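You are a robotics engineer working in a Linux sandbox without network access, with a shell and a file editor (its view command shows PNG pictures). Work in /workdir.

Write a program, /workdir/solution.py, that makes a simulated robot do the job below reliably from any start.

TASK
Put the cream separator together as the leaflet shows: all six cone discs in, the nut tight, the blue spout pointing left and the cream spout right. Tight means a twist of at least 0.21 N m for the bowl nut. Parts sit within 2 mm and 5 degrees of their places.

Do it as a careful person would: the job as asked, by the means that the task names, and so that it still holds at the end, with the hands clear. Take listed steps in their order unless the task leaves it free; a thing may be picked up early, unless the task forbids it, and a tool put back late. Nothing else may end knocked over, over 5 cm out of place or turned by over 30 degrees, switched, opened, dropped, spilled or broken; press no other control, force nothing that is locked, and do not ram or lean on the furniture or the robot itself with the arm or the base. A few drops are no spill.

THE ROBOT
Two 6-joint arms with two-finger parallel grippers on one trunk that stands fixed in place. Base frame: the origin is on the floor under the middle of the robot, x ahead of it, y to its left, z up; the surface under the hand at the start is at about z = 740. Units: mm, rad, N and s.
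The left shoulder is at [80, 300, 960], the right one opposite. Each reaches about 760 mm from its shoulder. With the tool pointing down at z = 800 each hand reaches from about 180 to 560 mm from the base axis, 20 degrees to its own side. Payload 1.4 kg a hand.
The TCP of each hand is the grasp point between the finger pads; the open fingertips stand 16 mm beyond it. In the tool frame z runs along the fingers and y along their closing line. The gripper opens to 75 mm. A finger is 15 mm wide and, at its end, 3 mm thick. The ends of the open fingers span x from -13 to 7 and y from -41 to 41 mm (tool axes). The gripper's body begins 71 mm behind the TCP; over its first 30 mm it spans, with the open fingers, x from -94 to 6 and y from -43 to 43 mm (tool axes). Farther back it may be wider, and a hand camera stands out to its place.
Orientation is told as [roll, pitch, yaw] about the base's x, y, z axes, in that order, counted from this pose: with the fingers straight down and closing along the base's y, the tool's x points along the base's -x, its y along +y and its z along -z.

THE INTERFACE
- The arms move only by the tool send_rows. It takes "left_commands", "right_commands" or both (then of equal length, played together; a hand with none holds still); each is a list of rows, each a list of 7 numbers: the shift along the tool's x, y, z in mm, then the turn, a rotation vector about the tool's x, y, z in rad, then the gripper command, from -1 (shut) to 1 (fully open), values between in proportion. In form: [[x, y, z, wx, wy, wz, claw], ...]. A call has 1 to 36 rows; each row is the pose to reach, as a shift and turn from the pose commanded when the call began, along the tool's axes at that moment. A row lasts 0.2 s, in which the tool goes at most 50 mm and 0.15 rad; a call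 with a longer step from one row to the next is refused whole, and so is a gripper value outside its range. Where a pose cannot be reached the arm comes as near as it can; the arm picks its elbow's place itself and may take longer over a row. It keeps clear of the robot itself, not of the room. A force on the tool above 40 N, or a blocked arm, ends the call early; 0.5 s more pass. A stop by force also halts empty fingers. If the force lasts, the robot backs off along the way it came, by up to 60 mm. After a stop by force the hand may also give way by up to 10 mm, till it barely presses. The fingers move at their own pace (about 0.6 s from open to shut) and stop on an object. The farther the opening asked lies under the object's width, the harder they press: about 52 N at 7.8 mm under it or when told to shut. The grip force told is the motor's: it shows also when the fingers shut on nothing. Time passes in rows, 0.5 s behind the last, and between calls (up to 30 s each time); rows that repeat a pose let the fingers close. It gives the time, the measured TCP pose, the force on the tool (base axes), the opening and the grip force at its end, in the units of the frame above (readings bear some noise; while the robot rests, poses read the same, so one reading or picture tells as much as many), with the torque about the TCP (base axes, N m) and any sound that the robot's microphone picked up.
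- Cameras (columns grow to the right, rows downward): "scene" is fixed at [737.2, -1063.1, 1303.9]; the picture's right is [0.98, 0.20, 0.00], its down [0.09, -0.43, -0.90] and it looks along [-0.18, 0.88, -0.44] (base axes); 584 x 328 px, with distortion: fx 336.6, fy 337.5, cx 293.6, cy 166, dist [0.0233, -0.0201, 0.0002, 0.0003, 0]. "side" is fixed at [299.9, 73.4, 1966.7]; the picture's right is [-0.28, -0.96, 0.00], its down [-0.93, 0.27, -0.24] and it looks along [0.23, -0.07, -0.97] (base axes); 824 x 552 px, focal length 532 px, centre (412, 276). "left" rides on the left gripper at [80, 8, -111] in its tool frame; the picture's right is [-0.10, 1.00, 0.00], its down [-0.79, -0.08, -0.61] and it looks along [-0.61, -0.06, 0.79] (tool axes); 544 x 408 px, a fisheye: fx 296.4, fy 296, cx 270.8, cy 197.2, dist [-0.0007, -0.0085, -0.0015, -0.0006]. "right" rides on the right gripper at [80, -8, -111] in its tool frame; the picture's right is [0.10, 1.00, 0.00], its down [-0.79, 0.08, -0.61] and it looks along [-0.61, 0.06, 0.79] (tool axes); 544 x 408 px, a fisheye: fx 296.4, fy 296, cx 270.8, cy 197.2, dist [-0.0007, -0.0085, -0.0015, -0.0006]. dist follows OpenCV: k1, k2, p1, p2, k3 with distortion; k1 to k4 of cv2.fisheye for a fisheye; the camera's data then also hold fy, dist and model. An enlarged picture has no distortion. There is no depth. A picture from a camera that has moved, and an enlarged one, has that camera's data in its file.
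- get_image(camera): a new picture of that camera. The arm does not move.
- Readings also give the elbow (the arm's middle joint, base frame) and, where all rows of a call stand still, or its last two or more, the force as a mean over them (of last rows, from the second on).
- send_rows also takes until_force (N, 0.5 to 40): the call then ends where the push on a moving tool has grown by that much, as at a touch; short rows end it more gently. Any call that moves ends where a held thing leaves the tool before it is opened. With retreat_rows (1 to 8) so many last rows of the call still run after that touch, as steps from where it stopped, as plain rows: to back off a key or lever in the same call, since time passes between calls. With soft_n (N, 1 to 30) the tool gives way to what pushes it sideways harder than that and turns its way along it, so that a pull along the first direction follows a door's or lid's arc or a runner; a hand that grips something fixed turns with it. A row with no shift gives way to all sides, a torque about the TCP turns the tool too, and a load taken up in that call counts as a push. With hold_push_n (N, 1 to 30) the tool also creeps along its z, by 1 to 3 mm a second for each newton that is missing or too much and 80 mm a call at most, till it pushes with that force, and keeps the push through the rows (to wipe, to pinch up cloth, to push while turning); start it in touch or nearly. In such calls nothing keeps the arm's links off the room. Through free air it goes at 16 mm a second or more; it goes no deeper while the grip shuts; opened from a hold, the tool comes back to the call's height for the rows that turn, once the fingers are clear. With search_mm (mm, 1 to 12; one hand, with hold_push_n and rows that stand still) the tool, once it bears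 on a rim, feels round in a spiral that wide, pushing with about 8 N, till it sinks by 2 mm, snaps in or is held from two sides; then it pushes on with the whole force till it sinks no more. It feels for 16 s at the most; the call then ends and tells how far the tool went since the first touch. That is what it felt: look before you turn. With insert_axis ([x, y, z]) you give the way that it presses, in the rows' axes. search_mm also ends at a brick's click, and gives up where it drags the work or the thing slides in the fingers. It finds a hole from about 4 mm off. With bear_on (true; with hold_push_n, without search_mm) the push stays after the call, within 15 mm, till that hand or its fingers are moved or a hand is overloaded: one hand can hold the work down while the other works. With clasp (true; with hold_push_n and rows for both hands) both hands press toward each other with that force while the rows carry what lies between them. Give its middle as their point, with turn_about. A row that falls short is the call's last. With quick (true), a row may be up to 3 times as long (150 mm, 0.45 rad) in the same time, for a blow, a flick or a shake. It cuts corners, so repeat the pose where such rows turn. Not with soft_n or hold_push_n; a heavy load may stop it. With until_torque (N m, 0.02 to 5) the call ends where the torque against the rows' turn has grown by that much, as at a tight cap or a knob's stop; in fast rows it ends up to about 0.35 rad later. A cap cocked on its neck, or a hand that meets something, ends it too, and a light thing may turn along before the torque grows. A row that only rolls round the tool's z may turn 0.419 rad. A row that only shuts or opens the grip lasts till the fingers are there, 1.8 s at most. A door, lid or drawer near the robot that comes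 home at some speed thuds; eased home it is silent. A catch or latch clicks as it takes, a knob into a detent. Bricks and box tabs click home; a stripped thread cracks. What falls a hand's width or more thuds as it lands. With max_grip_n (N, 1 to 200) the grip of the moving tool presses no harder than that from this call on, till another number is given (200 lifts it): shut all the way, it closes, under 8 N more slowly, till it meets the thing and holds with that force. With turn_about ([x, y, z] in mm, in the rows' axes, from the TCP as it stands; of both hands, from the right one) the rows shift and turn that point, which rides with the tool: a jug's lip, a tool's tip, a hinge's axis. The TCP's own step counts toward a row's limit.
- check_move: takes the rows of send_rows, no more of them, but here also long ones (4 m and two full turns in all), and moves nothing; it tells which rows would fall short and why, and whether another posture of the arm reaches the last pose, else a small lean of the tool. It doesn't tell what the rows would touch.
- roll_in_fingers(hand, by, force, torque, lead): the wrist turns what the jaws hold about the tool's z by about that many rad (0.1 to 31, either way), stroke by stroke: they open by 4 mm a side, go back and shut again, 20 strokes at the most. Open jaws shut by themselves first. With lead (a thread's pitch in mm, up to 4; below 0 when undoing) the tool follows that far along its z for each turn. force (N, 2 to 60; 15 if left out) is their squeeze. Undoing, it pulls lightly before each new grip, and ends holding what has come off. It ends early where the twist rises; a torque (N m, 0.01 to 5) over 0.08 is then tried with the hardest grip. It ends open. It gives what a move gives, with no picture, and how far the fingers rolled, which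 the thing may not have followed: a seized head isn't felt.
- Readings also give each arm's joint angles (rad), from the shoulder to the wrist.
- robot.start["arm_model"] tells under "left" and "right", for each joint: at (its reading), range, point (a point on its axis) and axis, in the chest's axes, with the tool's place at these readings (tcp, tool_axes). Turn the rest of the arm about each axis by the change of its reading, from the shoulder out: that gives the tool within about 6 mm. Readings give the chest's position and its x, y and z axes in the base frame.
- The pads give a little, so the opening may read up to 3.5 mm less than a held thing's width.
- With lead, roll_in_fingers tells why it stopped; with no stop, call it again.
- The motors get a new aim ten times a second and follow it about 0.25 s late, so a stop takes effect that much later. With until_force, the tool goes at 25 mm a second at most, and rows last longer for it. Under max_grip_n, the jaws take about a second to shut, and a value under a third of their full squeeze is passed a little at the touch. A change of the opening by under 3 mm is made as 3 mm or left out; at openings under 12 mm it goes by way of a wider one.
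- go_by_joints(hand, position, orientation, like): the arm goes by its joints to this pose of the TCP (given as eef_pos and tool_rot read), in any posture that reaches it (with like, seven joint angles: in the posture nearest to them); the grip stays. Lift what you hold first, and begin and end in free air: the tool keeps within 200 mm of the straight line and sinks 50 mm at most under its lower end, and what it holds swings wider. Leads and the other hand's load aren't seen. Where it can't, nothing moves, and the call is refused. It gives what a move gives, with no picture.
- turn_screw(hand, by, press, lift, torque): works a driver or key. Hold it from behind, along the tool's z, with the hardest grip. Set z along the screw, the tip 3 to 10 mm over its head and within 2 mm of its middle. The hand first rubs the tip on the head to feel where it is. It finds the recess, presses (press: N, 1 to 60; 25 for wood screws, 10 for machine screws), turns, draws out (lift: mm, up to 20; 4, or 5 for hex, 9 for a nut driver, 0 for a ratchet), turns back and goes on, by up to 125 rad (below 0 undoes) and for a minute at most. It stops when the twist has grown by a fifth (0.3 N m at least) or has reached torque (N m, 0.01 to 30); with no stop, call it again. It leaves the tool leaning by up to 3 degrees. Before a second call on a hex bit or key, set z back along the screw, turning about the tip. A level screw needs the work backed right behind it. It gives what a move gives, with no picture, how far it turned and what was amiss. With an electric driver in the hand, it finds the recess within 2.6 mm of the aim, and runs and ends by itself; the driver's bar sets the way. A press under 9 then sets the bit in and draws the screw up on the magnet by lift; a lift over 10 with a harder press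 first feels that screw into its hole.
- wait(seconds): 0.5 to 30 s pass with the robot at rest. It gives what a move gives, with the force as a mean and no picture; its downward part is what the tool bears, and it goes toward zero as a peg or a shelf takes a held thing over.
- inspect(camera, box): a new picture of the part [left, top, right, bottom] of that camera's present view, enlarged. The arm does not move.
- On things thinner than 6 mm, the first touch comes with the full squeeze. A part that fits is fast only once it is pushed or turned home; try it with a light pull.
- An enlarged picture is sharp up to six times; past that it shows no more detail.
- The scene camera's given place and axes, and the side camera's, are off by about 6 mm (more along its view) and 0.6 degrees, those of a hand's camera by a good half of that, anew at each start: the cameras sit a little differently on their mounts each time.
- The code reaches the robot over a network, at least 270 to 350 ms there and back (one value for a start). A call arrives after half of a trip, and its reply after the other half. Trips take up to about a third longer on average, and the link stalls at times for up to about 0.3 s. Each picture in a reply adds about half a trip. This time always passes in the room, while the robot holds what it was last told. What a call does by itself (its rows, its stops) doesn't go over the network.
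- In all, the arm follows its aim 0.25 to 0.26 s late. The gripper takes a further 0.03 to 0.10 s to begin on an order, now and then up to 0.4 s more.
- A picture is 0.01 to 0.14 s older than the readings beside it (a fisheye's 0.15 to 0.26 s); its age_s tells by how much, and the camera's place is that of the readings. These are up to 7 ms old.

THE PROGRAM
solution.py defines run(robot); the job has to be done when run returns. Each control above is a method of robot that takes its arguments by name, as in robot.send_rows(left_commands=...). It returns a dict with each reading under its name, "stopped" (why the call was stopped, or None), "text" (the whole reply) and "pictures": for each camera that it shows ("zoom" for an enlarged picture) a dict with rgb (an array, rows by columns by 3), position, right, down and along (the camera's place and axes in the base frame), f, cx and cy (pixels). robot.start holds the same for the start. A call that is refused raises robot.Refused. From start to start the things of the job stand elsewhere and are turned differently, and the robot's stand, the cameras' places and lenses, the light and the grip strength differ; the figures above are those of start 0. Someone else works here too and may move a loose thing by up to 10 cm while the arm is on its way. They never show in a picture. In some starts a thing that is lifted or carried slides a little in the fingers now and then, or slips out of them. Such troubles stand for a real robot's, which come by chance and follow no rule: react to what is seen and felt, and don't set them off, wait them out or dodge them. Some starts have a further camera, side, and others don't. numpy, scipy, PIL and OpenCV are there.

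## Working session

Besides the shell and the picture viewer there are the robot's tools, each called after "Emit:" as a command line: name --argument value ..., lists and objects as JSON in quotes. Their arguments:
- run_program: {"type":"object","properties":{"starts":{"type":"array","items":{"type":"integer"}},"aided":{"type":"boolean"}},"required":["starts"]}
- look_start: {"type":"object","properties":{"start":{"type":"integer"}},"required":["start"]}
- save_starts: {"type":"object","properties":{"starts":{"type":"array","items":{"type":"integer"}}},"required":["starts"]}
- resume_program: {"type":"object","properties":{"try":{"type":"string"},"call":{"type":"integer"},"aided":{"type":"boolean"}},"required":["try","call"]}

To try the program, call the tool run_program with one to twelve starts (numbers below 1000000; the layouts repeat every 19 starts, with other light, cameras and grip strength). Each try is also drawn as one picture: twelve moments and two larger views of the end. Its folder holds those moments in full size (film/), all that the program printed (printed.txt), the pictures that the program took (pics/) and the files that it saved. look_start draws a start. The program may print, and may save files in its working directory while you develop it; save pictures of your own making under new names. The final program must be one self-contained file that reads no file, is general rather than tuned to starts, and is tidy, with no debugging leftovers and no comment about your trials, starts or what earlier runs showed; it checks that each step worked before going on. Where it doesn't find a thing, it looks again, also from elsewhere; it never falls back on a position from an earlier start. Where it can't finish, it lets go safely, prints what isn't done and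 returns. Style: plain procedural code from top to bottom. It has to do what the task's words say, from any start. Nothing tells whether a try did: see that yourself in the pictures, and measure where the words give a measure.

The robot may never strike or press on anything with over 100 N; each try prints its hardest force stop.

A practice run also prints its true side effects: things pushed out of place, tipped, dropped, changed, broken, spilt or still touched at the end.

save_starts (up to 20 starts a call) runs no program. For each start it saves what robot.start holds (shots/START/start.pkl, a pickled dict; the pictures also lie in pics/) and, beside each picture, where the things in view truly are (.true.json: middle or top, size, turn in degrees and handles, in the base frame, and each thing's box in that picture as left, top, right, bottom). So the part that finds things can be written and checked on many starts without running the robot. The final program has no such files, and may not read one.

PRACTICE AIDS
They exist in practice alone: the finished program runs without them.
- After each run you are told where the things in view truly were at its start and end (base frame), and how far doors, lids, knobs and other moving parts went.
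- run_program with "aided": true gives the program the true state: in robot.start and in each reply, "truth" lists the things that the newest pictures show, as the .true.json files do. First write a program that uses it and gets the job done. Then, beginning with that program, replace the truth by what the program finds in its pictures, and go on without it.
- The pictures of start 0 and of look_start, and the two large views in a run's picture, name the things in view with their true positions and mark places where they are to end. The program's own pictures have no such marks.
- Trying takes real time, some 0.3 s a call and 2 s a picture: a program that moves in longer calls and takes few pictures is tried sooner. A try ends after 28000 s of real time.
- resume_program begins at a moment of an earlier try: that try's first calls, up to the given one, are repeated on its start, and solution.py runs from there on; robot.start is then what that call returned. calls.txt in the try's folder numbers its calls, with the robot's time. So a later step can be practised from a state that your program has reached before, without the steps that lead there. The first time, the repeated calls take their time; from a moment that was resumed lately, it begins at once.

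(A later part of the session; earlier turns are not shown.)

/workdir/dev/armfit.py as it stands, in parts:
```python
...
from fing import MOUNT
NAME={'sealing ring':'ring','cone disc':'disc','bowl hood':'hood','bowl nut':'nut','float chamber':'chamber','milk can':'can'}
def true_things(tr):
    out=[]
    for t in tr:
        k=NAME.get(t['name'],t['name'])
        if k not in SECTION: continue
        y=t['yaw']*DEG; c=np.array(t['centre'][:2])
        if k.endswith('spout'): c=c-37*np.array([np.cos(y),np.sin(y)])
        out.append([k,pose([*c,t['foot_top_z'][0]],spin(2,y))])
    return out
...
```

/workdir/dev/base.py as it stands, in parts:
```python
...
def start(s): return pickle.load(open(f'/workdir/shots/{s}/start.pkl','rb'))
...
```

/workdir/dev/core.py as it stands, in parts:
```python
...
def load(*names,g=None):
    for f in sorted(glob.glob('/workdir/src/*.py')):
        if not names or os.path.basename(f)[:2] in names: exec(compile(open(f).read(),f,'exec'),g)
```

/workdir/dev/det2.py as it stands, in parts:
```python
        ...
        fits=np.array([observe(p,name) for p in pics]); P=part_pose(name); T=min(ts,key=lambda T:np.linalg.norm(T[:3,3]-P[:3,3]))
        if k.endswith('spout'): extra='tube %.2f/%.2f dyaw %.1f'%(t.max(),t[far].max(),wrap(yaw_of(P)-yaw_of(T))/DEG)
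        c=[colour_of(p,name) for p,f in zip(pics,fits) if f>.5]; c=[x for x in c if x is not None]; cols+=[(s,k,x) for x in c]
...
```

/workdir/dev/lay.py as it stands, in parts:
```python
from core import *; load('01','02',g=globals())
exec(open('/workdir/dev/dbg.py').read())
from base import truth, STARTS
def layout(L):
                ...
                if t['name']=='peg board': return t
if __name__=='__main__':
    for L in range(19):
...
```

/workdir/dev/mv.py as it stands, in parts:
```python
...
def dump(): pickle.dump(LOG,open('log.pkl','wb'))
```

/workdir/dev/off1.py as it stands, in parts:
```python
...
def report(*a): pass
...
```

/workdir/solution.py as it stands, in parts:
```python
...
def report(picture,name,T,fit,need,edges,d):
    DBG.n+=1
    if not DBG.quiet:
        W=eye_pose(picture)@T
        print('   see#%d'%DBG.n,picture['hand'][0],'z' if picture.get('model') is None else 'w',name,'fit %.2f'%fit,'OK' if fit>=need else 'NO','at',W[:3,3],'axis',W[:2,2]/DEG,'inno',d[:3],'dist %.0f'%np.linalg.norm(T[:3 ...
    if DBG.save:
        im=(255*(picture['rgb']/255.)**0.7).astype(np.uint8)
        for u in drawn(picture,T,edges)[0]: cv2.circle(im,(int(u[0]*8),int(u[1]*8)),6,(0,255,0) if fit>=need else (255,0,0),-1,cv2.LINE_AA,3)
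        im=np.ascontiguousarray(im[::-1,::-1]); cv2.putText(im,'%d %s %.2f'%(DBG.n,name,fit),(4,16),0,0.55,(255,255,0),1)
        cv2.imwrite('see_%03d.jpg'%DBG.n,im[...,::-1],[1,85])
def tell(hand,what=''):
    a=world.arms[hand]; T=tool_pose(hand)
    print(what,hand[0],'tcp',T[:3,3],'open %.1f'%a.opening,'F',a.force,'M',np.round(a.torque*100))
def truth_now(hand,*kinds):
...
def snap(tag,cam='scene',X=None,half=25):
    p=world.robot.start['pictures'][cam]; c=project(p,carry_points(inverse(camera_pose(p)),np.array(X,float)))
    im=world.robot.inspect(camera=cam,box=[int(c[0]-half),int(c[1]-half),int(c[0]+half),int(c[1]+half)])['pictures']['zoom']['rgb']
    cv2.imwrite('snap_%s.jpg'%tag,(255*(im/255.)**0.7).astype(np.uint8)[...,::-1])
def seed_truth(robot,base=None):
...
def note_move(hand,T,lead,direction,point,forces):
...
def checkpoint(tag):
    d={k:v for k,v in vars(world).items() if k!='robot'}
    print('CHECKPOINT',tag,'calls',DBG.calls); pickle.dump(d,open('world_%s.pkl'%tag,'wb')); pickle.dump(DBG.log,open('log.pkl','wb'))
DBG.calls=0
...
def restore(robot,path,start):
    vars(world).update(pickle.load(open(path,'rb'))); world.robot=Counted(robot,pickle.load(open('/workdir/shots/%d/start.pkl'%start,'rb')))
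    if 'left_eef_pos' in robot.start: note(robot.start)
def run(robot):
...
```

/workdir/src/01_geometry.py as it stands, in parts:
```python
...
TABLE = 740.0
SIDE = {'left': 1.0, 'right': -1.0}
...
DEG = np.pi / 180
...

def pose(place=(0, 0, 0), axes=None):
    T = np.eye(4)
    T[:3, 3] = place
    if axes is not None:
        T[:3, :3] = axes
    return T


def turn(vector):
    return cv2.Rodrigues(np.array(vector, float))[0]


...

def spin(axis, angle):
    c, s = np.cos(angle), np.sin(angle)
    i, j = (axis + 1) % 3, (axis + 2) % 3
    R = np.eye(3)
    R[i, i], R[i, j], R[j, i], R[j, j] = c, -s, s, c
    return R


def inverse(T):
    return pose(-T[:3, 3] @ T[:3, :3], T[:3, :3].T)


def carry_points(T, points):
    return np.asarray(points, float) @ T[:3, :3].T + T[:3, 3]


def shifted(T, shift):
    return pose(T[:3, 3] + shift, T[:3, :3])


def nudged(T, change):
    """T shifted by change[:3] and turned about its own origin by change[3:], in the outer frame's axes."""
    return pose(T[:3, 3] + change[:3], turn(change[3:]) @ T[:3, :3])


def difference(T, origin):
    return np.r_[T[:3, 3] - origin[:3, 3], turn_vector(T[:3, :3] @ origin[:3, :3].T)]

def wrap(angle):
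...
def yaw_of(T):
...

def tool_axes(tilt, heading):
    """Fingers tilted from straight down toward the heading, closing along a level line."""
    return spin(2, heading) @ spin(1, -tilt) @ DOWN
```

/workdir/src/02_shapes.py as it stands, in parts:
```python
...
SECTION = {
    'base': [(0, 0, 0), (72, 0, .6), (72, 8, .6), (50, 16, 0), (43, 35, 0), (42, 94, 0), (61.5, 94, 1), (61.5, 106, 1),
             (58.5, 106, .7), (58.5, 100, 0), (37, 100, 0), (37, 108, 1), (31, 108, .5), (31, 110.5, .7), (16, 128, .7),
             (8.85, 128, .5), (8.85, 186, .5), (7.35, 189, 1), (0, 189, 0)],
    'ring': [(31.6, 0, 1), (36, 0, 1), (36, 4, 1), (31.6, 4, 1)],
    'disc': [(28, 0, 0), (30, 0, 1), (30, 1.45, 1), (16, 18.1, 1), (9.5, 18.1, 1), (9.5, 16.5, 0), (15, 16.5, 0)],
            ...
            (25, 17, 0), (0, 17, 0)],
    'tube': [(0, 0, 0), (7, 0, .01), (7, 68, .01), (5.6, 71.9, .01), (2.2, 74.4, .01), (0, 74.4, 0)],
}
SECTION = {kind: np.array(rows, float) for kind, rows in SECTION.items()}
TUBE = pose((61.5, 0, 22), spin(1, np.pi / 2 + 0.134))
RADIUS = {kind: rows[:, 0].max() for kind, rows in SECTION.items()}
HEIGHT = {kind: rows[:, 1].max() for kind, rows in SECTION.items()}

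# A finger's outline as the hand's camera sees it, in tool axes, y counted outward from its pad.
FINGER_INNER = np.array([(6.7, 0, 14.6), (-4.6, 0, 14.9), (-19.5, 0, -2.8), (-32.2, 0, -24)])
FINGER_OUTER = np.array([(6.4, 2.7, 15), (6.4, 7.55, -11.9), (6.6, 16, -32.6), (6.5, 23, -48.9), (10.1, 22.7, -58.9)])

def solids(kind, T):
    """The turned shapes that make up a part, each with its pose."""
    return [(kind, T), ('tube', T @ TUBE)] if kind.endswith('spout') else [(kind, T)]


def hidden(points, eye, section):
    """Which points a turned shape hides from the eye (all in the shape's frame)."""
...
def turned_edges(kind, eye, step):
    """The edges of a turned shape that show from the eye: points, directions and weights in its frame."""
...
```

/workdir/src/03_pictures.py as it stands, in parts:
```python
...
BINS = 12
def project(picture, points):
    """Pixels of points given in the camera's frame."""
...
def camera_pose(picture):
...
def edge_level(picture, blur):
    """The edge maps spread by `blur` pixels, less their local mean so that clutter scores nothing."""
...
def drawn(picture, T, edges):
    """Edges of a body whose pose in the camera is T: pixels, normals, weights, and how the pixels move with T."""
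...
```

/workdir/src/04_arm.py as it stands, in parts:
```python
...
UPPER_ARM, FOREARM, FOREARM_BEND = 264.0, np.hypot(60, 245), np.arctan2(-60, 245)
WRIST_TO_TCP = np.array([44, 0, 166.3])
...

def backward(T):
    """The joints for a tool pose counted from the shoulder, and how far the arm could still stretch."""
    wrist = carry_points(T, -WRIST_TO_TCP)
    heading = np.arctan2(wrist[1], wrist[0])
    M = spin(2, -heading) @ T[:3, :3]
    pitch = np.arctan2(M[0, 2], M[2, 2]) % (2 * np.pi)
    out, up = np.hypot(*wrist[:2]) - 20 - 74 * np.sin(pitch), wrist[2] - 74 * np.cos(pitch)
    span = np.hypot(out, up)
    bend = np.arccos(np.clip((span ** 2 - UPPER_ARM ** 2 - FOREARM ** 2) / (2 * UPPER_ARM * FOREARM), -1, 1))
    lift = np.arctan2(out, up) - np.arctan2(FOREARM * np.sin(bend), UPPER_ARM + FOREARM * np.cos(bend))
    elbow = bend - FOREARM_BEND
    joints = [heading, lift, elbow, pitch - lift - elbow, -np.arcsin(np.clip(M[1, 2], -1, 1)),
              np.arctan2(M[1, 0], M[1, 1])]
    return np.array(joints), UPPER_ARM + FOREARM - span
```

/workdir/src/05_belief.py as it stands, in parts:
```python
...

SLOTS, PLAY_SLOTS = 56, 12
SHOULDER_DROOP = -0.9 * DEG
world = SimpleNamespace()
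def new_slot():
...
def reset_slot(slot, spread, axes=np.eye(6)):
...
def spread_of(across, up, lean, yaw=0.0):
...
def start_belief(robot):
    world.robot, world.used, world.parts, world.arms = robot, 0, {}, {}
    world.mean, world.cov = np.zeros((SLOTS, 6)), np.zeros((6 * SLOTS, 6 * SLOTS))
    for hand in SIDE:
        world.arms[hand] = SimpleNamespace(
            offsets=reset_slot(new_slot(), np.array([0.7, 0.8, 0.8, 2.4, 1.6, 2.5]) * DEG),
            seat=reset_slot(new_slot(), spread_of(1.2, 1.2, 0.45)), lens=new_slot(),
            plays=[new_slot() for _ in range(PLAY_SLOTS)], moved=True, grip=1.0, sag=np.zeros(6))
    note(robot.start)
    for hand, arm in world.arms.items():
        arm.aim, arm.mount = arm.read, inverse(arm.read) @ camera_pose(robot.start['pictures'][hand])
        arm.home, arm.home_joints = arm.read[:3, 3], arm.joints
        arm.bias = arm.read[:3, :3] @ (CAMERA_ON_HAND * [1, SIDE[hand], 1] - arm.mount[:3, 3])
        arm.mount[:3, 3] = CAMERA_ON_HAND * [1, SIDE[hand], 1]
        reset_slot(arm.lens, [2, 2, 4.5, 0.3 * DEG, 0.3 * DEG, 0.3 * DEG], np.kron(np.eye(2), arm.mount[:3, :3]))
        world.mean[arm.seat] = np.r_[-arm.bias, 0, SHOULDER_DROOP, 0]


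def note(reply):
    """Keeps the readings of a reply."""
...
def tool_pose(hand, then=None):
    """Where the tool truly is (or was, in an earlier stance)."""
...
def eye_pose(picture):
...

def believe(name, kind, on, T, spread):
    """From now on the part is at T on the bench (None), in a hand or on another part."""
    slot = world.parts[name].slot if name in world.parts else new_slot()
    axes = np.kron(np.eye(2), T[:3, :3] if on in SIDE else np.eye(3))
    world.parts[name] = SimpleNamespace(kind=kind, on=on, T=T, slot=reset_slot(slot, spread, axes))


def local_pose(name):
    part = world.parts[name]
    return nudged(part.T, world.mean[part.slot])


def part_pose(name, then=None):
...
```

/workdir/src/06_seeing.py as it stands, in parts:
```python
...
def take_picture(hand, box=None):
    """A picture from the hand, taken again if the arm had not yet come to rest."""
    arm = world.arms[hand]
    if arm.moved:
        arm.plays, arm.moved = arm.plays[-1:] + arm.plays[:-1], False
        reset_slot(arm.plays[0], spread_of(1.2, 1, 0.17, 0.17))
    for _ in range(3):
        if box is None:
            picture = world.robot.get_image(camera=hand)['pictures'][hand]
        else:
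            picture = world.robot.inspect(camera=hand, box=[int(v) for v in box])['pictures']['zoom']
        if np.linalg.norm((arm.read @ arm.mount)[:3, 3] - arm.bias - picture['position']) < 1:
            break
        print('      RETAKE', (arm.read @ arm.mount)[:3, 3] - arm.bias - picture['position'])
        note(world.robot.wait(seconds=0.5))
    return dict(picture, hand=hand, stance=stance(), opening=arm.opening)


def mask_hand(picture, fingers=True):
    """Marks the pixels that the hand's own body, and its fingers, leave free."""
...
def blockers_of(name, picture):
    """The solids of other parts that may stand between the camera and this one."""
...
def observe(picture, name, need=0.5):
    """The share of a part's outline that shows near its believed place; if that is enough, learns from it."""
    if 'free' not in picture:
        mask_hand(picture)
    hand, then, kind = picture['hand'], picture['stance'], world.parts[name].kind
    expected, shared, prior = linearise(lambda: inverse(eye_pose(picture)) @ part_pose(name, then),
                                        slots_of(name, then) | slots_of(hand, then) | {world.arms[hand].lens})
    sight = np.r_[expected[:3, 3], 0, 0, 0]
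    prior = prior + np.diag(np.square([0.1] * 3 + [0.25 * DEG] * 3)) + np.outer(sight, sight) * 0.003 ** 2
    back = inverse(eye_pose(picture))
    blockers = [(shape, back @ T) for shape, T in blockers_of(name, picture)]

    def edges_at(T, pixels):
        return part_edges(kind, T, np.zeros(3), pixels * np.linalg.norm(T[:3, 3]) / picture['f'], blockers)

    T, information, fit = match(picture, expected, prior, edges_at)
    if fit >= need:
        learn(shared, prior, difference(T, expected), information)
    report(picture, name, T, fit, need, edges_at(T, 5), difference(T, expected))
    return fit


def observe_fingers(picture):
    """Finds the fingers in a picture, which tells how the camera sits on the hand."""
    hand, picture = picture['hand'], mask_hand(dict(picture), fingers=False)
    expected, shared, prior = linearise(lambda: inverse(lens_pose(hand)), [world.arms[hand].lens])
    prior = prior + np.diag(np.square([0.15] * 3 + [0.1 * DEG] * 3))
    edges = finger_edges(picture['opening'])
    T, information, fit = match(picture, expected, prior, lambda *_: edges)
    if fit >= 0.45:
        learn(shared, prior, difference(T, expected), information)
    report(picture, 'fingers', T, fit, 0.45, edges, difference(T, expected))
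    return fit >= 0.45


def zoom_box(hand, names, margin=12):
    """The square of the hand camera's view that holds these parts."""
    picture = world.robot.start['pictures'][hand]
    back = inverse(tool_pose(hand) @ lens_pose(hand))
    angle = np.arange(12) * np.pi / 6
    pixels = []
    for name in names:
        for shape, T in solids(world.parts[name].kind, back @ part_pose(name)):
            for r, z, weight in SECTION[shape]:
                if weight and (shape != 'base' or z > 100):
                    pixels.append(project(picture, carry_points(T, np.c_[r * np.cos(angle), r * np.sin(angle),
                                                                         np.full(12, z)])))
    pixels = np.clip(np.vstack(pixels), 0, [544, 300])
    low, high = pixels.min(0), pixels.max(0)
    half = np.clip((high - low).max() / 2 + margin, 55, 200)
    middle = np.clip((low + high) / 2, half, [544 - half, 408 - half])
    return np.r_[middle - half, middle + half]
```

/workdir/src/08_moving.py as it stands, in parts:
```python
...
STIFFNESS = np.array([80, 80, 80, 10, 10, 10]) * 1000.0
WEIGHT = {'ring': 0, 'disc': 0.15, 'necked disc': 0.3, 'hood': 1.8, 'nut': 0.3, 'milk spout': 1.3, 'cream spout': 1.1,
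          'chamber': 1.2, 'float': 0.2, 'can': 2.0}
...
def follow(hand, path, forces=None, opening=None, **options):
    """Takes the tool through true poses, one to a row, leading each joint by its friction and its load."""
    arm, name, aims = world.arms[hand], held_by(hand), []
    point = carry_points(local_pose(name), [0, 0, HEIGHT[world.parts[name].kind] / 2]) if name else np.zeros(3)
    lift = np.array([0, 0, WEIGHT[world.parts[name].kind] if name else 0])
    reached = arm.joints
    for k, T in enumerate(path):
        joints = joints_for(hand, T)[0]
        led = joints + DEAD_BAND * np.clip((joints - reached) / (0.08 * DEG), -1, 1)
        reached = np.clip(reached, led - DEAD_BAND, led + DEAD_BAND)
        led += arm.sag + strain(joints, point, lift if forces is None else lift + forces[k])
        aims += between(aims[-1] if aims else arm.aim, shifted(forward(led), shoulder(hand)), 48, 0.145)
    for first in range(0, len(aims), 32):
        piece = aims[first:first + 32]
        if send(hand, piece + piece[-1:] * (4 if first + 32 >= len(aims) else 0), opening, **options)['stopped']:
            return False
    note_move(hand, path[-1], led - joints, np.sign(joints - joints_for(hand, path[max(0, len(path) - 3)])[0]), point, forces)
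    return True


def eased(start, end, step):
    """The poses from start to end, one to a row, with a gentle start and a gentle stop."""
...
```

```bash
cd /workdir && python - <<'E'
def sub(path,*pairs):
    s=open(path).read()
    for a,b in pairs:
        if isinstance(a,tuple): a=s[s.index(a[0]):s.index(a[1])] if a[1] else s[s.index(a[0]):]
        assert a in s,(path,a)
        s=s.replace(a,b)
    open(path,'w').write(s)
open('dev/sub.py','w').write('''def sub(path,*pairs):
    path='/workdir/'+path; s=open(path).read()
    for a,b in pairs:
        if isinstance(a,tuple): i=s.index(a[0]); a=s[i:s.index(a[1],i+1)] if a[1] else s[i:]
        assert s.count(a)==1,(path,s.count(a),a)
        s=s.replace(a,b)
    open(path,'w').write(s)
''')
sub('src/01_geometry.py',
(("def pose(","def turn("),'''def pose(place=(0, 0, 0), axes=np.eye(3)):
    T = np.zeros(np.broadcast_shapes(np.shape(place)[:-1], axes.shape[:-2]) + (4, 4))
    T[..., :3, :3], T[..., :3, 3], T[..., 3, 3] = axes, place, 1
    return T


'''),
(("def spin(","def inverse("),'''def spin(axis, angle):
    c, s = np.cos(angle), np.sin(angle)
    i, j = (axis + 1) % 3, (axis + 2) % 3
    R = np.zeros(np.shape(angle) + (3, 3))
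    R[..., axis, axis], R[..., i, i], R[..., i, j], R[..., j, i], R[..., j, j] = 1, c, -s, s, c
    return R


'''),
(("def carry_points(","def nudged("),'''def carry_points(T, points):
    if T.ndim > 2:
        return points @ np.swapaxes(T[..., :3, :3], -1, -2) + T[..., None, :3, 3]
    return np.asarray(points, float) @ T[:3, :3].T + T[:3, 3]


def shifted(T, shift):
    return pose(T[..., :3, 3] + shift, T[..., :3, :3])


def raised(T, height):
    return shifted(T, [0, 0, height])


'''),
("pose(T[:3, 3] + change[:3], turn(change[3:]) @ T[:3, :3])","pose(T[..., :3, 3] + change[:3], turn(change[3:]) @ T[..., :3, :3])"),
("def tool_axes(",'''def circle(radius, height, count):
    angle = np.arange(count) * 2 * np.pi / count
    return np.c_[radius * np.cos(angle), radius * np.sin(angle), np.full(count, height)]


def tool_axes('''))
sub('src/04_arm.py',
(("def backward(",None),'''def backward(T):
    """The joints for tool poses counted from the shoulder, and how far the arm could still stretch."""
    x, y, z = np.moveaxis(T[..., :3, 3] - T[..., :3, :3] @ WRIST_TO_TCP, -1, 0)
    heading = np.arctan2(y, x)
    M = spin(2, -heading) @ T[..., :3, :3]
    pitch = np.arctan2(M[..., 0, 2], M[..., 2, 2]) % (2 * np.pi)
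    out, up = np.hypot(x, y) - 20 - 74 * np.sin(pitch), z - 74 * np.cos(pitch)
    span = np.hypot(out, up)
    bend = np.arccos(np.clip((span ** 2 - UPPER_ARM ** 2 - FOREARM ** 2) / (2 * UPPER_ARM * FOREARM), -1, 1))
    lift = np.arctan2(out, up) - np.arctan2(FOREARM * np.sin(bend), UPPER_ARM + FOREARM * np.cos(bend))
    elbow = bend - FOREARM_BEND
    joints = [heading, lift, elbow, pitch - lift - elbow, -np.arcsin(np.clip(M[..., 1, 2], -1, 1)),
              np.arctan2(M[..., 1, 0], M[..., 1, 1])]
    return np.stack(joints, -1), UPPER_ARM + FOREARM - span


'''))
sub('src/02_shapes.py',
("""(2.2, 74.4, .01), (0, 74.4, 0)],
""","""(2.2, 74.4, .01), (0, 74.4, 0)],
    'peg': [(0, 0, 0), (12, 0, 0), (12, 33, 0), (0, 33, 0)],
    'bar': [(0, -36, 0), (4.5, -36, 0), (4.5, 36, 0), (0, 36, 0)],
    'crank': [(0, 0, 0), (22, 0, 0), (22, 130, 0), (0, 130, 0)],
"""),
("""
# A finger's outline""","""DISCS = [f'disc {n}' for n in range(1, 7)]
ORDER = ['ring', *DISCS, 'necked disc', 'hood', 'nut', 'milk spout', 'cream spout', 'chamber', 'float', 'can']

# A finger's outline"""),
("def solids(",'''def kind_of(name):
    return 'disc' if name in DISCS else name


def solids('''))
sub('src/05_belief.py',
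("SLOTS, PLAY_SLOTS = 56, 12","SLOTS, PLAY_SLOTS = 38, 8"),
("""    world.mean, world.cov = np.zeros((SLOTS, 6)), np.zeros((6 * SLOTS, 6 * SLOTS))
""","""    world.mean, world.cov = np.zeros((SLOTS, 6)), np.zeros((6 * SLOTS, 6 * SLOTS))
    world.slots = {name: new_slot() for name in ['base', *ORDER]}
"""),
(("def believe(","def local_pose("),'''def believe(name, on, T, spread):
    """From now on the part is at T on the bench (None), in a hand or on the base."""
    axes = np.kron(np.eye(2), T[:3, :3] if on in SIDE else np.eye(3))
    world.parts[name] = SimpleNamespace(kind=kind_of(name), on=on, T=T, slot=reset_slot(world.slots[name], spread, axes))


def loosen(name, spread):
    """Allows for a part having shifted that much since it was last seen."""
    part = world.parts[name]
    axes, span = np.kron(np.eye(2), part.T[:3, :3]), slice(6 * part.slot, 6 * part.slot + 6)
    world.cov[span, span] += axes @ np.diag(np.square(spread)) @ axes.T


'''))
sub('src/06_seeing.py',
("        print('      RETAKE', (arm.read @ arm.mount)[:3, 3] - arm.bias - picture['position'])\n",""),
("    report(picture, name, T, fit, need, edges_at(T, 5), difference(T, expected))\n",""),
("    report(picture, 'fingers', T, fit, 0.45, edges, difference(T, expected))\n    return fit >= 0.45\n",""),
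(("    angle = np.arange(12) * np.pi / 6\n    pixels = []","    pixels = np.clip(np.vstack(pixels)"),'''    pixels = [project(picture, carry_points(T, circle(r, z, 12)))
              for name in names for shape, T in solids(kind_of(name), back @ part_pose(name))
              for r, z, weight in SECTION[shape] if weight and (shape != 'base' or z > 100)]
'''))
sub('src/08_moving.py',
(("    note_move(hand","    return True\n\n\ndef eased"),""))
E
cat > src/07_finding.py <<'E'
# ---------------------------------------------------------------- finding the parts

GRID_STEP, TILE = 5.0, 20
GRID = np.stack(np.meshgrid(np.arange(300, 900, GRID_STEP), np.arange(-800, 700, GRID_STEP), indexing='ij'), -1)
BOARD_TOP, PEG_REST = TABLE + 8, TABLE + 20
ON_BOARD = ['necked disc', *DISCS, 'ring']
BY_SIZE = ['can', 'cream spout', 'milk spout', 'chamber', 'hood', 'float', *ON_BOARD, 'nut']

# Brightness, redness and blueness against the bench's wood, as logarithms.
STEEL, BRASS = (-0.18, -0.09, 0.09), (-0.43, 0.13, -0.54)
COLOUR = {'ring': (-0.95, 0.04, -0.08), 'necked disc': BRASS, 'nut': BRASS, 'milk spout': (-0.42, -0.31, 0.41),
          'cream spout': (0.21, -0.08, -0.02), 'float': (-0.03, 0.36, -0.67)}


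def pixels_of(picture, points):
    """Whole pixels of points in the camera's frame; those outside the view land on its masked border."""
    pixels = project(picture, points) * (points[..., 2:] > 5) + 0.5
    return np.clip(pixels, 0, np.array(picture['free'].shape[::-1]) - 1).astype(np.int32)


def ground_point(picture, pixel, height):
    """Where the line of sight through a pixel of a wide picture meets a level plane."""
    off = (np.array(pixel) - [picture['cx'], picture['cy']]) / picture['f']
    angle, eye = np.linalg.norm(off) + 1e-9, eye_pose(picture)
    sight = eye[:3, :3] @ np.r_[off * np.sin(angle) / angle, np.cos(angle)]
    return eye[:3, 3] + sight * (height - eye[2, 3]) / min(sight[2], -1e-3)


def unclaimed(picture):
    """The pixels that neither the hand nor a known part covers."""
    free, back = np.ones(picture['free'].shape, np.uint8), inverse(eye_pose(picture))
    for name, part in world.parts.items():
        for shape, T in solids(part.kind, back @ part_pose(name, picture['stance'])):
            rings = [carry_points(T, circle(r, z, 16)) for r, z, _ in SECTION[shape]]
            if min(ring[:, 2].min() for ring in rings) > 5:
                for pair in zip(rings, rings[1:]):
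                    outline = np.clip(project(picture, np.vstack(pair)), -5000, 5000).round().astype(np.int32)
                    cv2.fillConvexPoly(free, cv2.convexHull(outline), 0)
    return picture['free'] & (cv2.erode(free, np.ones((7, 7), np.uint8)) > 0)


def outline_scores(picture, free, T, edges, offsets):
    """For a body at T, shifted by each of the offsets: how well its edges show, and the share of them in view."""
    back = inverse(eye_pose(picture))
    points, directions = carry_points(back @ T, edges[0]), edges[1] @ (back @ T)[:3, :3].T
    along = project(picture, points + 0.05 * directions) - project(picture, points)
    direction = np.round(np.arctan2(-along[:, 0], along[:, 1]) * BINS / np.pi).astype(np.int32) % BINS
    x, y = np.moveaxis(pixels_of(picture, (points + (offsets @ back[:3, :3].T)[:, None]).astype(np.float32)), -1, 0)
    nearness = min(1, 450 / np.linalg.norm(carry_points(back, T[:3, 3]))) ** 2
    shown, weights = free[y, x], nearness * edges[2] / (edges[2].sum() + 2)
    return np.array([(edge_level(picture, 2)[1][direction, y + 1, x + 1] * shown) @ weights, shown @ weights])


def scan(pictures, kind, rest):
    """How well the outline of a part in its resting pose shows in the pictures, for each place on the bench."""
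    total = np.zeros((2, *GRID.shape[:2]))
    offsets = np.pad((GRID[:TILE, :TILE] - GRID[:TILE, :TILE].mean((0, 1))).reshape(-1, 2), ((0, 0), (0, 1)))
    for picture in pictures:
        eye, free, found = eye_pose(picture), unclaimed(picture), np.zeros_like(total)
        for i, j in np.ndindex(len(GRID) // TILE, GRID.shape[1] // TILE):
            rows, columns = slice(i * TILE, (i + 1) * TILE), slice(j * TILE, (j + 1) * TILE)
            T = shifted(rest, [*GRID[rows, columns].mean((0, 1)), 0])
            middle = carry_points(inverse(eye), T[:3, 3])
            distance = np.linalg.norm(middle)
            if middle[2] > 0.4 * distance and distance < 850:
                edges = turned_edges(kind, carry_points(inverse(T), eye[:3, 3]), 7 * distance / picture['f'])
                found[:, rows, columns] = outline_scores(picture, free, T, edges, offsets).reshape(2, TILE, TILE)
        total += found + [cv2.dilate(layer, np.ones((3, 3))) for layer in found]
    return total[0] / (total[1] + 0.8)


def colour_of(picture, name):
    """A part's colour against the bench's wood; None if it is hidden."""
    back = inverse(eye_pose(picture))
    T, section = back @ part_pose(name, picture['stance']), SECTION[kind_of(name)]
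    points = np.vstack([circle(r, z, 16) for r, z, _ in (section + np.roll(section, -1, 0)) / 2])
    points = points + 0.004 * (inverse(T)[:3, 3] - points)
    points = carry_points(T, points[~hidden(points, inverse(T)[:3, 3], section)])
    for shape, place in blockers_of(name, picture):
        local = inverse(back @ place)
        points = points[~hidden(carry_points(local, points), local[:3, 3], SECTION[shape])]
    bench = carry_points(back, np.insert(GRID[20:90:4, 40:260:4].reshape(-1, 2), 2, TABLE, 1))
    colours = []
    for x, y in (pixels_of(picture, points).T, pixels_of(picture, bench).T):
        if picture['free'][y, x].sum() < 10:
            return None
        colours.append(np.log(np.median(picture['rgb'][y, x][picture['free'][y, x]], 0) + 3))
    red, green, blue = colours[0] - colours[1]
    return np.array([green, red - green, blue - green])


def has_its_colour(pictures, name):
    colours = [c for c in (colour_of(picture, name) for picture in pictures) if c is not None]
    return bool(colours) and (np.abs(np.median(colours, 0) - COLOUR.get(name, STEEL)) < [0.55, 0.2, 0.3]).all()


def tube_yaw(pictures, name):
    """The way a spout's tube points, judged by its outline in the pictures."""
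    yaws, scores = np.arange(0, 360, 2) * DEG, []
    eyes = [eye_pose(picture)[:3, 3] for picture in pictures]
    for T in part_pose(name) @ pose(axes=spin(2, yaws)):
        sums = np.zeros(2)
        for picture, eye in zip(pictures, eyes):
            points, directions, weights = turned_edges('tube', carry_points(inverse(T @ TUBE), eye), 6)
            weights *= ~hidden(carry_points(TUBE, points), carry_points(inverse(T), eye), SECTION[name])
            sums += outline_scores(picture, picture['free'], T @ TUBE, (points, directions, weights), np.zeros((1, 3)))[:, 0]
        scores.append(sums[0] / (sums[1] + 0.5))
    return yaws[np.argmax(scores)]


def borne_out(pictures, name):
    """Whether a part shows clearly at its believed place; if not, it is forgotten and nothing is learnt."""
    kept = world.mean.copy(), world.cov.copy()
    place = part_pose(name)[:3, 3]
    nearest = sorted(pictures, key=lambda picture: np.linalg.norm(eye_pose(picture)[:3, 3] - place))
    fits = sorted(observe(picture, name) for picture in nearest)
    if fits[-1] > 0.56 and fits[-2] > 0.45:
        return True
    world.mean, world.cov = kept
    del world.parts[name]
    return False


def find_base(pictures):
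    """Looks for the separator's red base."""
    patches = []
    for picture in pictures:
        red, green, blue = np.moveaxis(cv2.blur(picture['rgb'], (3, 3)) + 3.0, -1, 0)
        mask = picture['free'] & (red > 1.9 * green) & (blue > 0.62 * green)
        _, _, sizes, middles = cv2.connectedComponentsWithStats(mask.astype(np.uint8))
        for size, middle in zip(sizes[1:, 4], middles[1:]):
            place = ground_point(picture, middle, TABLE + 45)
            if size > 250 and 350 < place[0] < 900 and abs(place[1]) < 500:
                patches.append((size, *place[:2]))
    places = np.array(sorted(patches, reverse=True)).reshape(-1, 3)[:, 1:]
    for place in [np.median(places[:5], 0), *places[:4]] if len(places) else []:
        believe('base', None, pose([*place, TABLE]), spread_of(30, 0.5, 0.2))
        if borne_out(pictures, 'base'):
            return True
    return False


def find_parts(pictures, names):
    """Looks all over the bench for these parts, which are of one kind."""
    kind, names = kind_of(names[0]), list(names)
    for height in (PEG_REST, TABLE, BOARD_TOP) if names[0] in ON_BOARD else (TABLE, BOARD_TOP):
        scores = scan(pictures, kind, pose([0, 0, height]))
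        for name, part in world.parts.items():
            scores[np.linalg.norm(GRID - part_pose(name)[:2, 3], axis=2) < RADIUS[kind] + RADIUS[part.kind] - 25] = 0
        for _ in range(len(names) + 5):
            best = np.unravel_index(np.argmax(scores), scores.shape)
            if scores[best] < 0.08:
                break
            scores[np.linalg.norm(GRID - GRID[best], axis=2) < 0.5 * RADIUS[kind] + 10] = 0
            name, T = names[0], pose([*GRID[best], height])
            believe(name, None, T, spread_of(4, 0.5, 0.3))
            if not has_its_colour(pictures, name):
                del world.parts[name]
                continue
            if kind.endswith('spout'):
                believe(name, None, T @ pose(axes=spin(2, tube_yaw(pictures, name))), spread_of(4, 0.5, 0.3, 3))
            if borne_out(pictures, name):
                names.pop(0)
                if not names:
                    return


def find_missing(pictures):
    for kind in dict.fromkeys(map(kind_of, BY_SIZE)):
        names = [name for name in BY_SIZE if kind_of(name) == kind and name not in world.parts]
        if names:
            find_parts(pictures, names)


E
cat > dev/dbg.py <<'E'
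# ---- development aids (never part of the final program)
import pickle, time, functools
NAME={'sealing ring':'ring','cone disc':'disc','bowl hood':'hood','bowl nut':'nut','float chamber':'chamber','milk can':'can'}
DBG=SimpleNamespace(n=0,save=True,quiet=False,moves=False,log=[],calls=0,last=None,lines=[],depth=0,echo=False,clock=0,truth=False)
np.set_printoptions(suppress=True,precision=1,linewidth=170)
def say(*a):
    line=' '.join(str(x) for x in a); DBG.lines.append('[%d] '%DBG.calls+'  '*DBG.depth+line)
    if DBG.echo: print(DBG.lines[-1])
    else: open('trace.txt','a').write(DBG.lines[-1]+'\n')
def true_things(tr):
    out=[]
    for t in tr:
        k=NAME.get(t['name'],t['name'])
        if k not in SECTION: continue
        y=t['yaw']*DEG; c=np.array(t['centre'][:2])
        if k.endswith('spout'): c=c-37*np.array([np.cos(y),np.sin(y)])
        out.append([k,pose([*c,t['foot_top_z'][0]],spin(2,y)),t])
    return out
_match=match
def match(picture,expected,prior,edges_at):
    r=_match(picture,expected,prior,edges_at); DBG.match=(r[0],expected,edges_at); return r
_observe=observe
def observe(picture,name,need=0.5):
    fit=_observe(picture,name,need); T,E,edges_at=DBG.match
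    if DBG.quiet: return fit
    DBG.n+=1; W=eye_pose(picture)@T
    say('see#%d'%DBG.n,picture['hand'][0],'z' if picture.get('model') is None else 'w',name,'fit %.2f'%fit,'OK' if fit>=need else 'NO','at',W[:3,3],'axis',W[:2,2]/DEG,*(['yaw %.1f'%(yaw_of(W)/DEG)] if 'spout' in name else []),'inno',difference(T,E)[:3])
    if DBG.save:
        im=(255*(picture['rgb']/255.)**0.7).astype(np.uint8)
        for u in drawn(picture,T,edges_at(T,5))[0]: cv2.circle(im,(int(u[0]*8),int(u[1]*8)),6,(0,255,0) if fit>=need else (255,0,0),-1,cv2.LINE_AA,3)
        im=np.ascontiguousarray(im[::-1,::-1]); cv2.putText(im,'%d %s %.2f'%(DBG.n,name,fit),(4,16),0,0.55,(255,255,0),1)
        cv2.imwrite('see_%03d.jpg'%DBG.n,im[...,::-1],[1,80])
    return fit
def tell(hand,what=''):
    a=world.arms[hand]; T=tool_pose(hand)
    say(what,hand[0],'tcp',T[:3,3],'open %.1f'%a.opening,'F',a.force,'M',np.round(a.torque*100))
def truth_now(*kinds):
    r=world.robot.get_image(camera='side' if 'side' in world.robot.start['pictures'] else 'scene')
    for k,T,t in true_things(r.get('truth',[])):
        if k in kinds: say('TRUE',k,T[:3,3],'top',t['foot_top_z'][1],'tilt',t['tilt'],'yaw',t['yaw'])
def snap(tag,cam='scene',X=None,half=25):
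    p=world.robot.start['pictures'][cam]; c=project(p,carry_points(inverse(camera_pose(p)),np.array(X,float)))
    im=world.robot.inspect(camera=cam,box=[int(c[0]-half),int(c[1]-half),int(c[0]+half),int(c[1]+half)])['pictures']['zoom']['rgb']
    cv2.imwrite('snap_%s.jpg'%tag,(255*(im/255.)**0.7).astype(np.uint8)[...,::-1])
def checkpoint(tag):
    d={k:v for k,v in vars(world).items() if k!='robot'}; d['_start']=world.robot.start; d['_calls']=DBG.calls
    d['_start']={k:v for k,v in d['_start'].items() if k!='pictures'}|{'pictures':{c:{k:v for k,v in p.items() if k!='rgb'} for c,p in d['_start']['pictures'].items()}}
    pickle.dump(d,open('world_%03d.pkl'%DBG.calls,'wb')); say('CHECKPOINT',tag)
class Counted:
    def __init__(s,robot,start=None): s.r=robot; s.start=start or robot.start; s.Refused=robot.Refused
    def __getattr__(s,k):
        f=getattr(s.r,k)
        def g(**kw):
            DBG.calls+=1; r=f(**kw); DBG.last=r; DBG.clock=r.get('clock',DBG.clock)
            if r.get('stopped'): say('STOPPED',r['stopped'])
            if r.get('sound'): say('SOUND',r['sound'])
            if k=='wait': say('wait')
            return r
        return g
def restore(robot,path):
    d=pickle.load(open(path,'rb')); DBG.calls=d.pop('_calls'); st=d.pop('_start'); vars(world).update(d); world.robot=Counted(robot,st)
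    if 'left_eef_pos' in robot.start: note(robot.start)
def short(x):
    if isinstance(x,SimpleNamespace): return '{'+' '.join('%s=%s'%(k,'%.0f'%(v/DEG) if k in('tilt','heading','slant') else short(v)) for k,v in vars(x).items())+'}'
    if isinstance(x,np.ndarray): return '<%s y%.0f>'%(x[:3,3].round(),yaw_of(x)/DEG) if x.shape==(4,4) else str(x) if x.size<8 else '..'
    if isinstance(x,(float,np.floating)): return '%.1f'%x
    if isinstance(x,(list,tuple)): return '('+','.join(short(v) for v in x[:4])+')'
    if isinstance(x,dict): return '..'
    return getattr(x,'__name__',None) or str(x)
def traced(name,quiet=False,after=None,before=None):
    if name not in globals(): return
    f=globals()[name]
    def g(*a,**k):
        if before: before(*a,**k)
        say('>',name,*map(short,a)); DBG.depth+=1; q=DBG.quiet; DBG.quiet=q or quiet
        try: r=f(*a,**k)
        finally: DBG.depth-=1; DBG.quiet=q
        if r is not None: say('<',name,short(r))
        if after: after(r,*a,**k)
        return r
    globals()[name]=g
def watched(name,after):
    if name not in globals(): return
    f=globals()[name]
    def g(*a,**k):
        r=f(*a,**k); after(r,*a,**k); return r
    globals()[name]=g
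E
cat > dev/det3.py <<'E'
from core import *; load('01','02','03','04','05','06','07',g=globals())
exec(open('/workdir/dev/dbg.py').read())
from lay import layout
DBG.save=False; DBG.quiet=True; DBG.echo=True
np.set_printoptions(precision=1)
_b=borne_out
def borne_out(p,n):
    r=_b(p,n); DBG.rej+=[n]*(not r); return r
for d in sorted(glob.glob('/workdir/runs/02[56]_start*'))[int(sys.argv[1])::2]:
    s=int(d.split('start')[1]); W,pics=pickle.load(open(d+'/survey.pkl','rb')); vars(world).update(W); t0=time.time(); true=layout(s%19); DBG.rej=[]
    SLOTS=56; world.slots={n:new_slot() for n in ['base',*ORDER]}
    for p in pics[:3]+pics[5:6]: observe_fingers(p)
    for p in pics: mask_hand(p)
    ok=find_base(pics); find_missing(pics); err={}
    for n in world.parts:
        if n!='base':
            P=part_pose(n); T=min([T for k,T in true if k==kind_of(n)],key=lambda T:np.linalg.norm(T[:3,3]-P[:3,3])); err[n]=np.linalg.norm(T[:3,3]-P[:3,3])+('spout' in n)*abs(wrap(yaw_of(P)-yaw_of(T)))/DEG
    w=max(err,key=err.get)
    print(s,ok,'missing',[n for n in ORDER if n not in world.parts],'worst',w,'%.1f'%err[w],'rejected',DBG.rej,'time',round(time.time()-t0),*[world.mean[a.offsets]/DEG for a in world.arms.values()],flush=True)
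    pickle.dump({k:v for k,v in vars(world).items()},open('/workdir/tmp/found%d.pkl'%(s%19),'wb'))
E
cd dev && export OMP_NUM_THREADS=1 OPENBLAS_NUM_THREADS=1; (timeout 560 python det3.py 0 > ../tmp/d0.txt 2>&1 &  timeout 560 python det3.py 1 > ../tmp/d1.txt 2>&1; wait); sort -n ../tmp/d?.txt
```

```text
    exec(open('/workdir/dev/dbg.py').read())
    exec(open('/workdir/dev/dbg.py').read())
    from lay import layout
    from lay import layout
    ~~~~^^^^^^^^^^^^^^^^^^^^^^^^^^^^^^^^^^^^
    ~~~~^^^^^^^^^^^^^^^^^^^^^^^^^^^^^^^^^^^^
  File "/workdir/dev/det3.py", line 3, in <module>
  File "/workdir/dev/det3.py", line 3, in <module>
  File "/workdir/dev/lay.py", line 2, in <module>
  File "/workdir/dev/lay.py", line 2, in <module>
  File "<string>", line 19, in <module>
  File "<string>", line 19, in <module>
NameError: name 'match' is not defined
NameError: name 'match' is not defined
Traceback (most recent call last):
Traceback (most recent call last):
```

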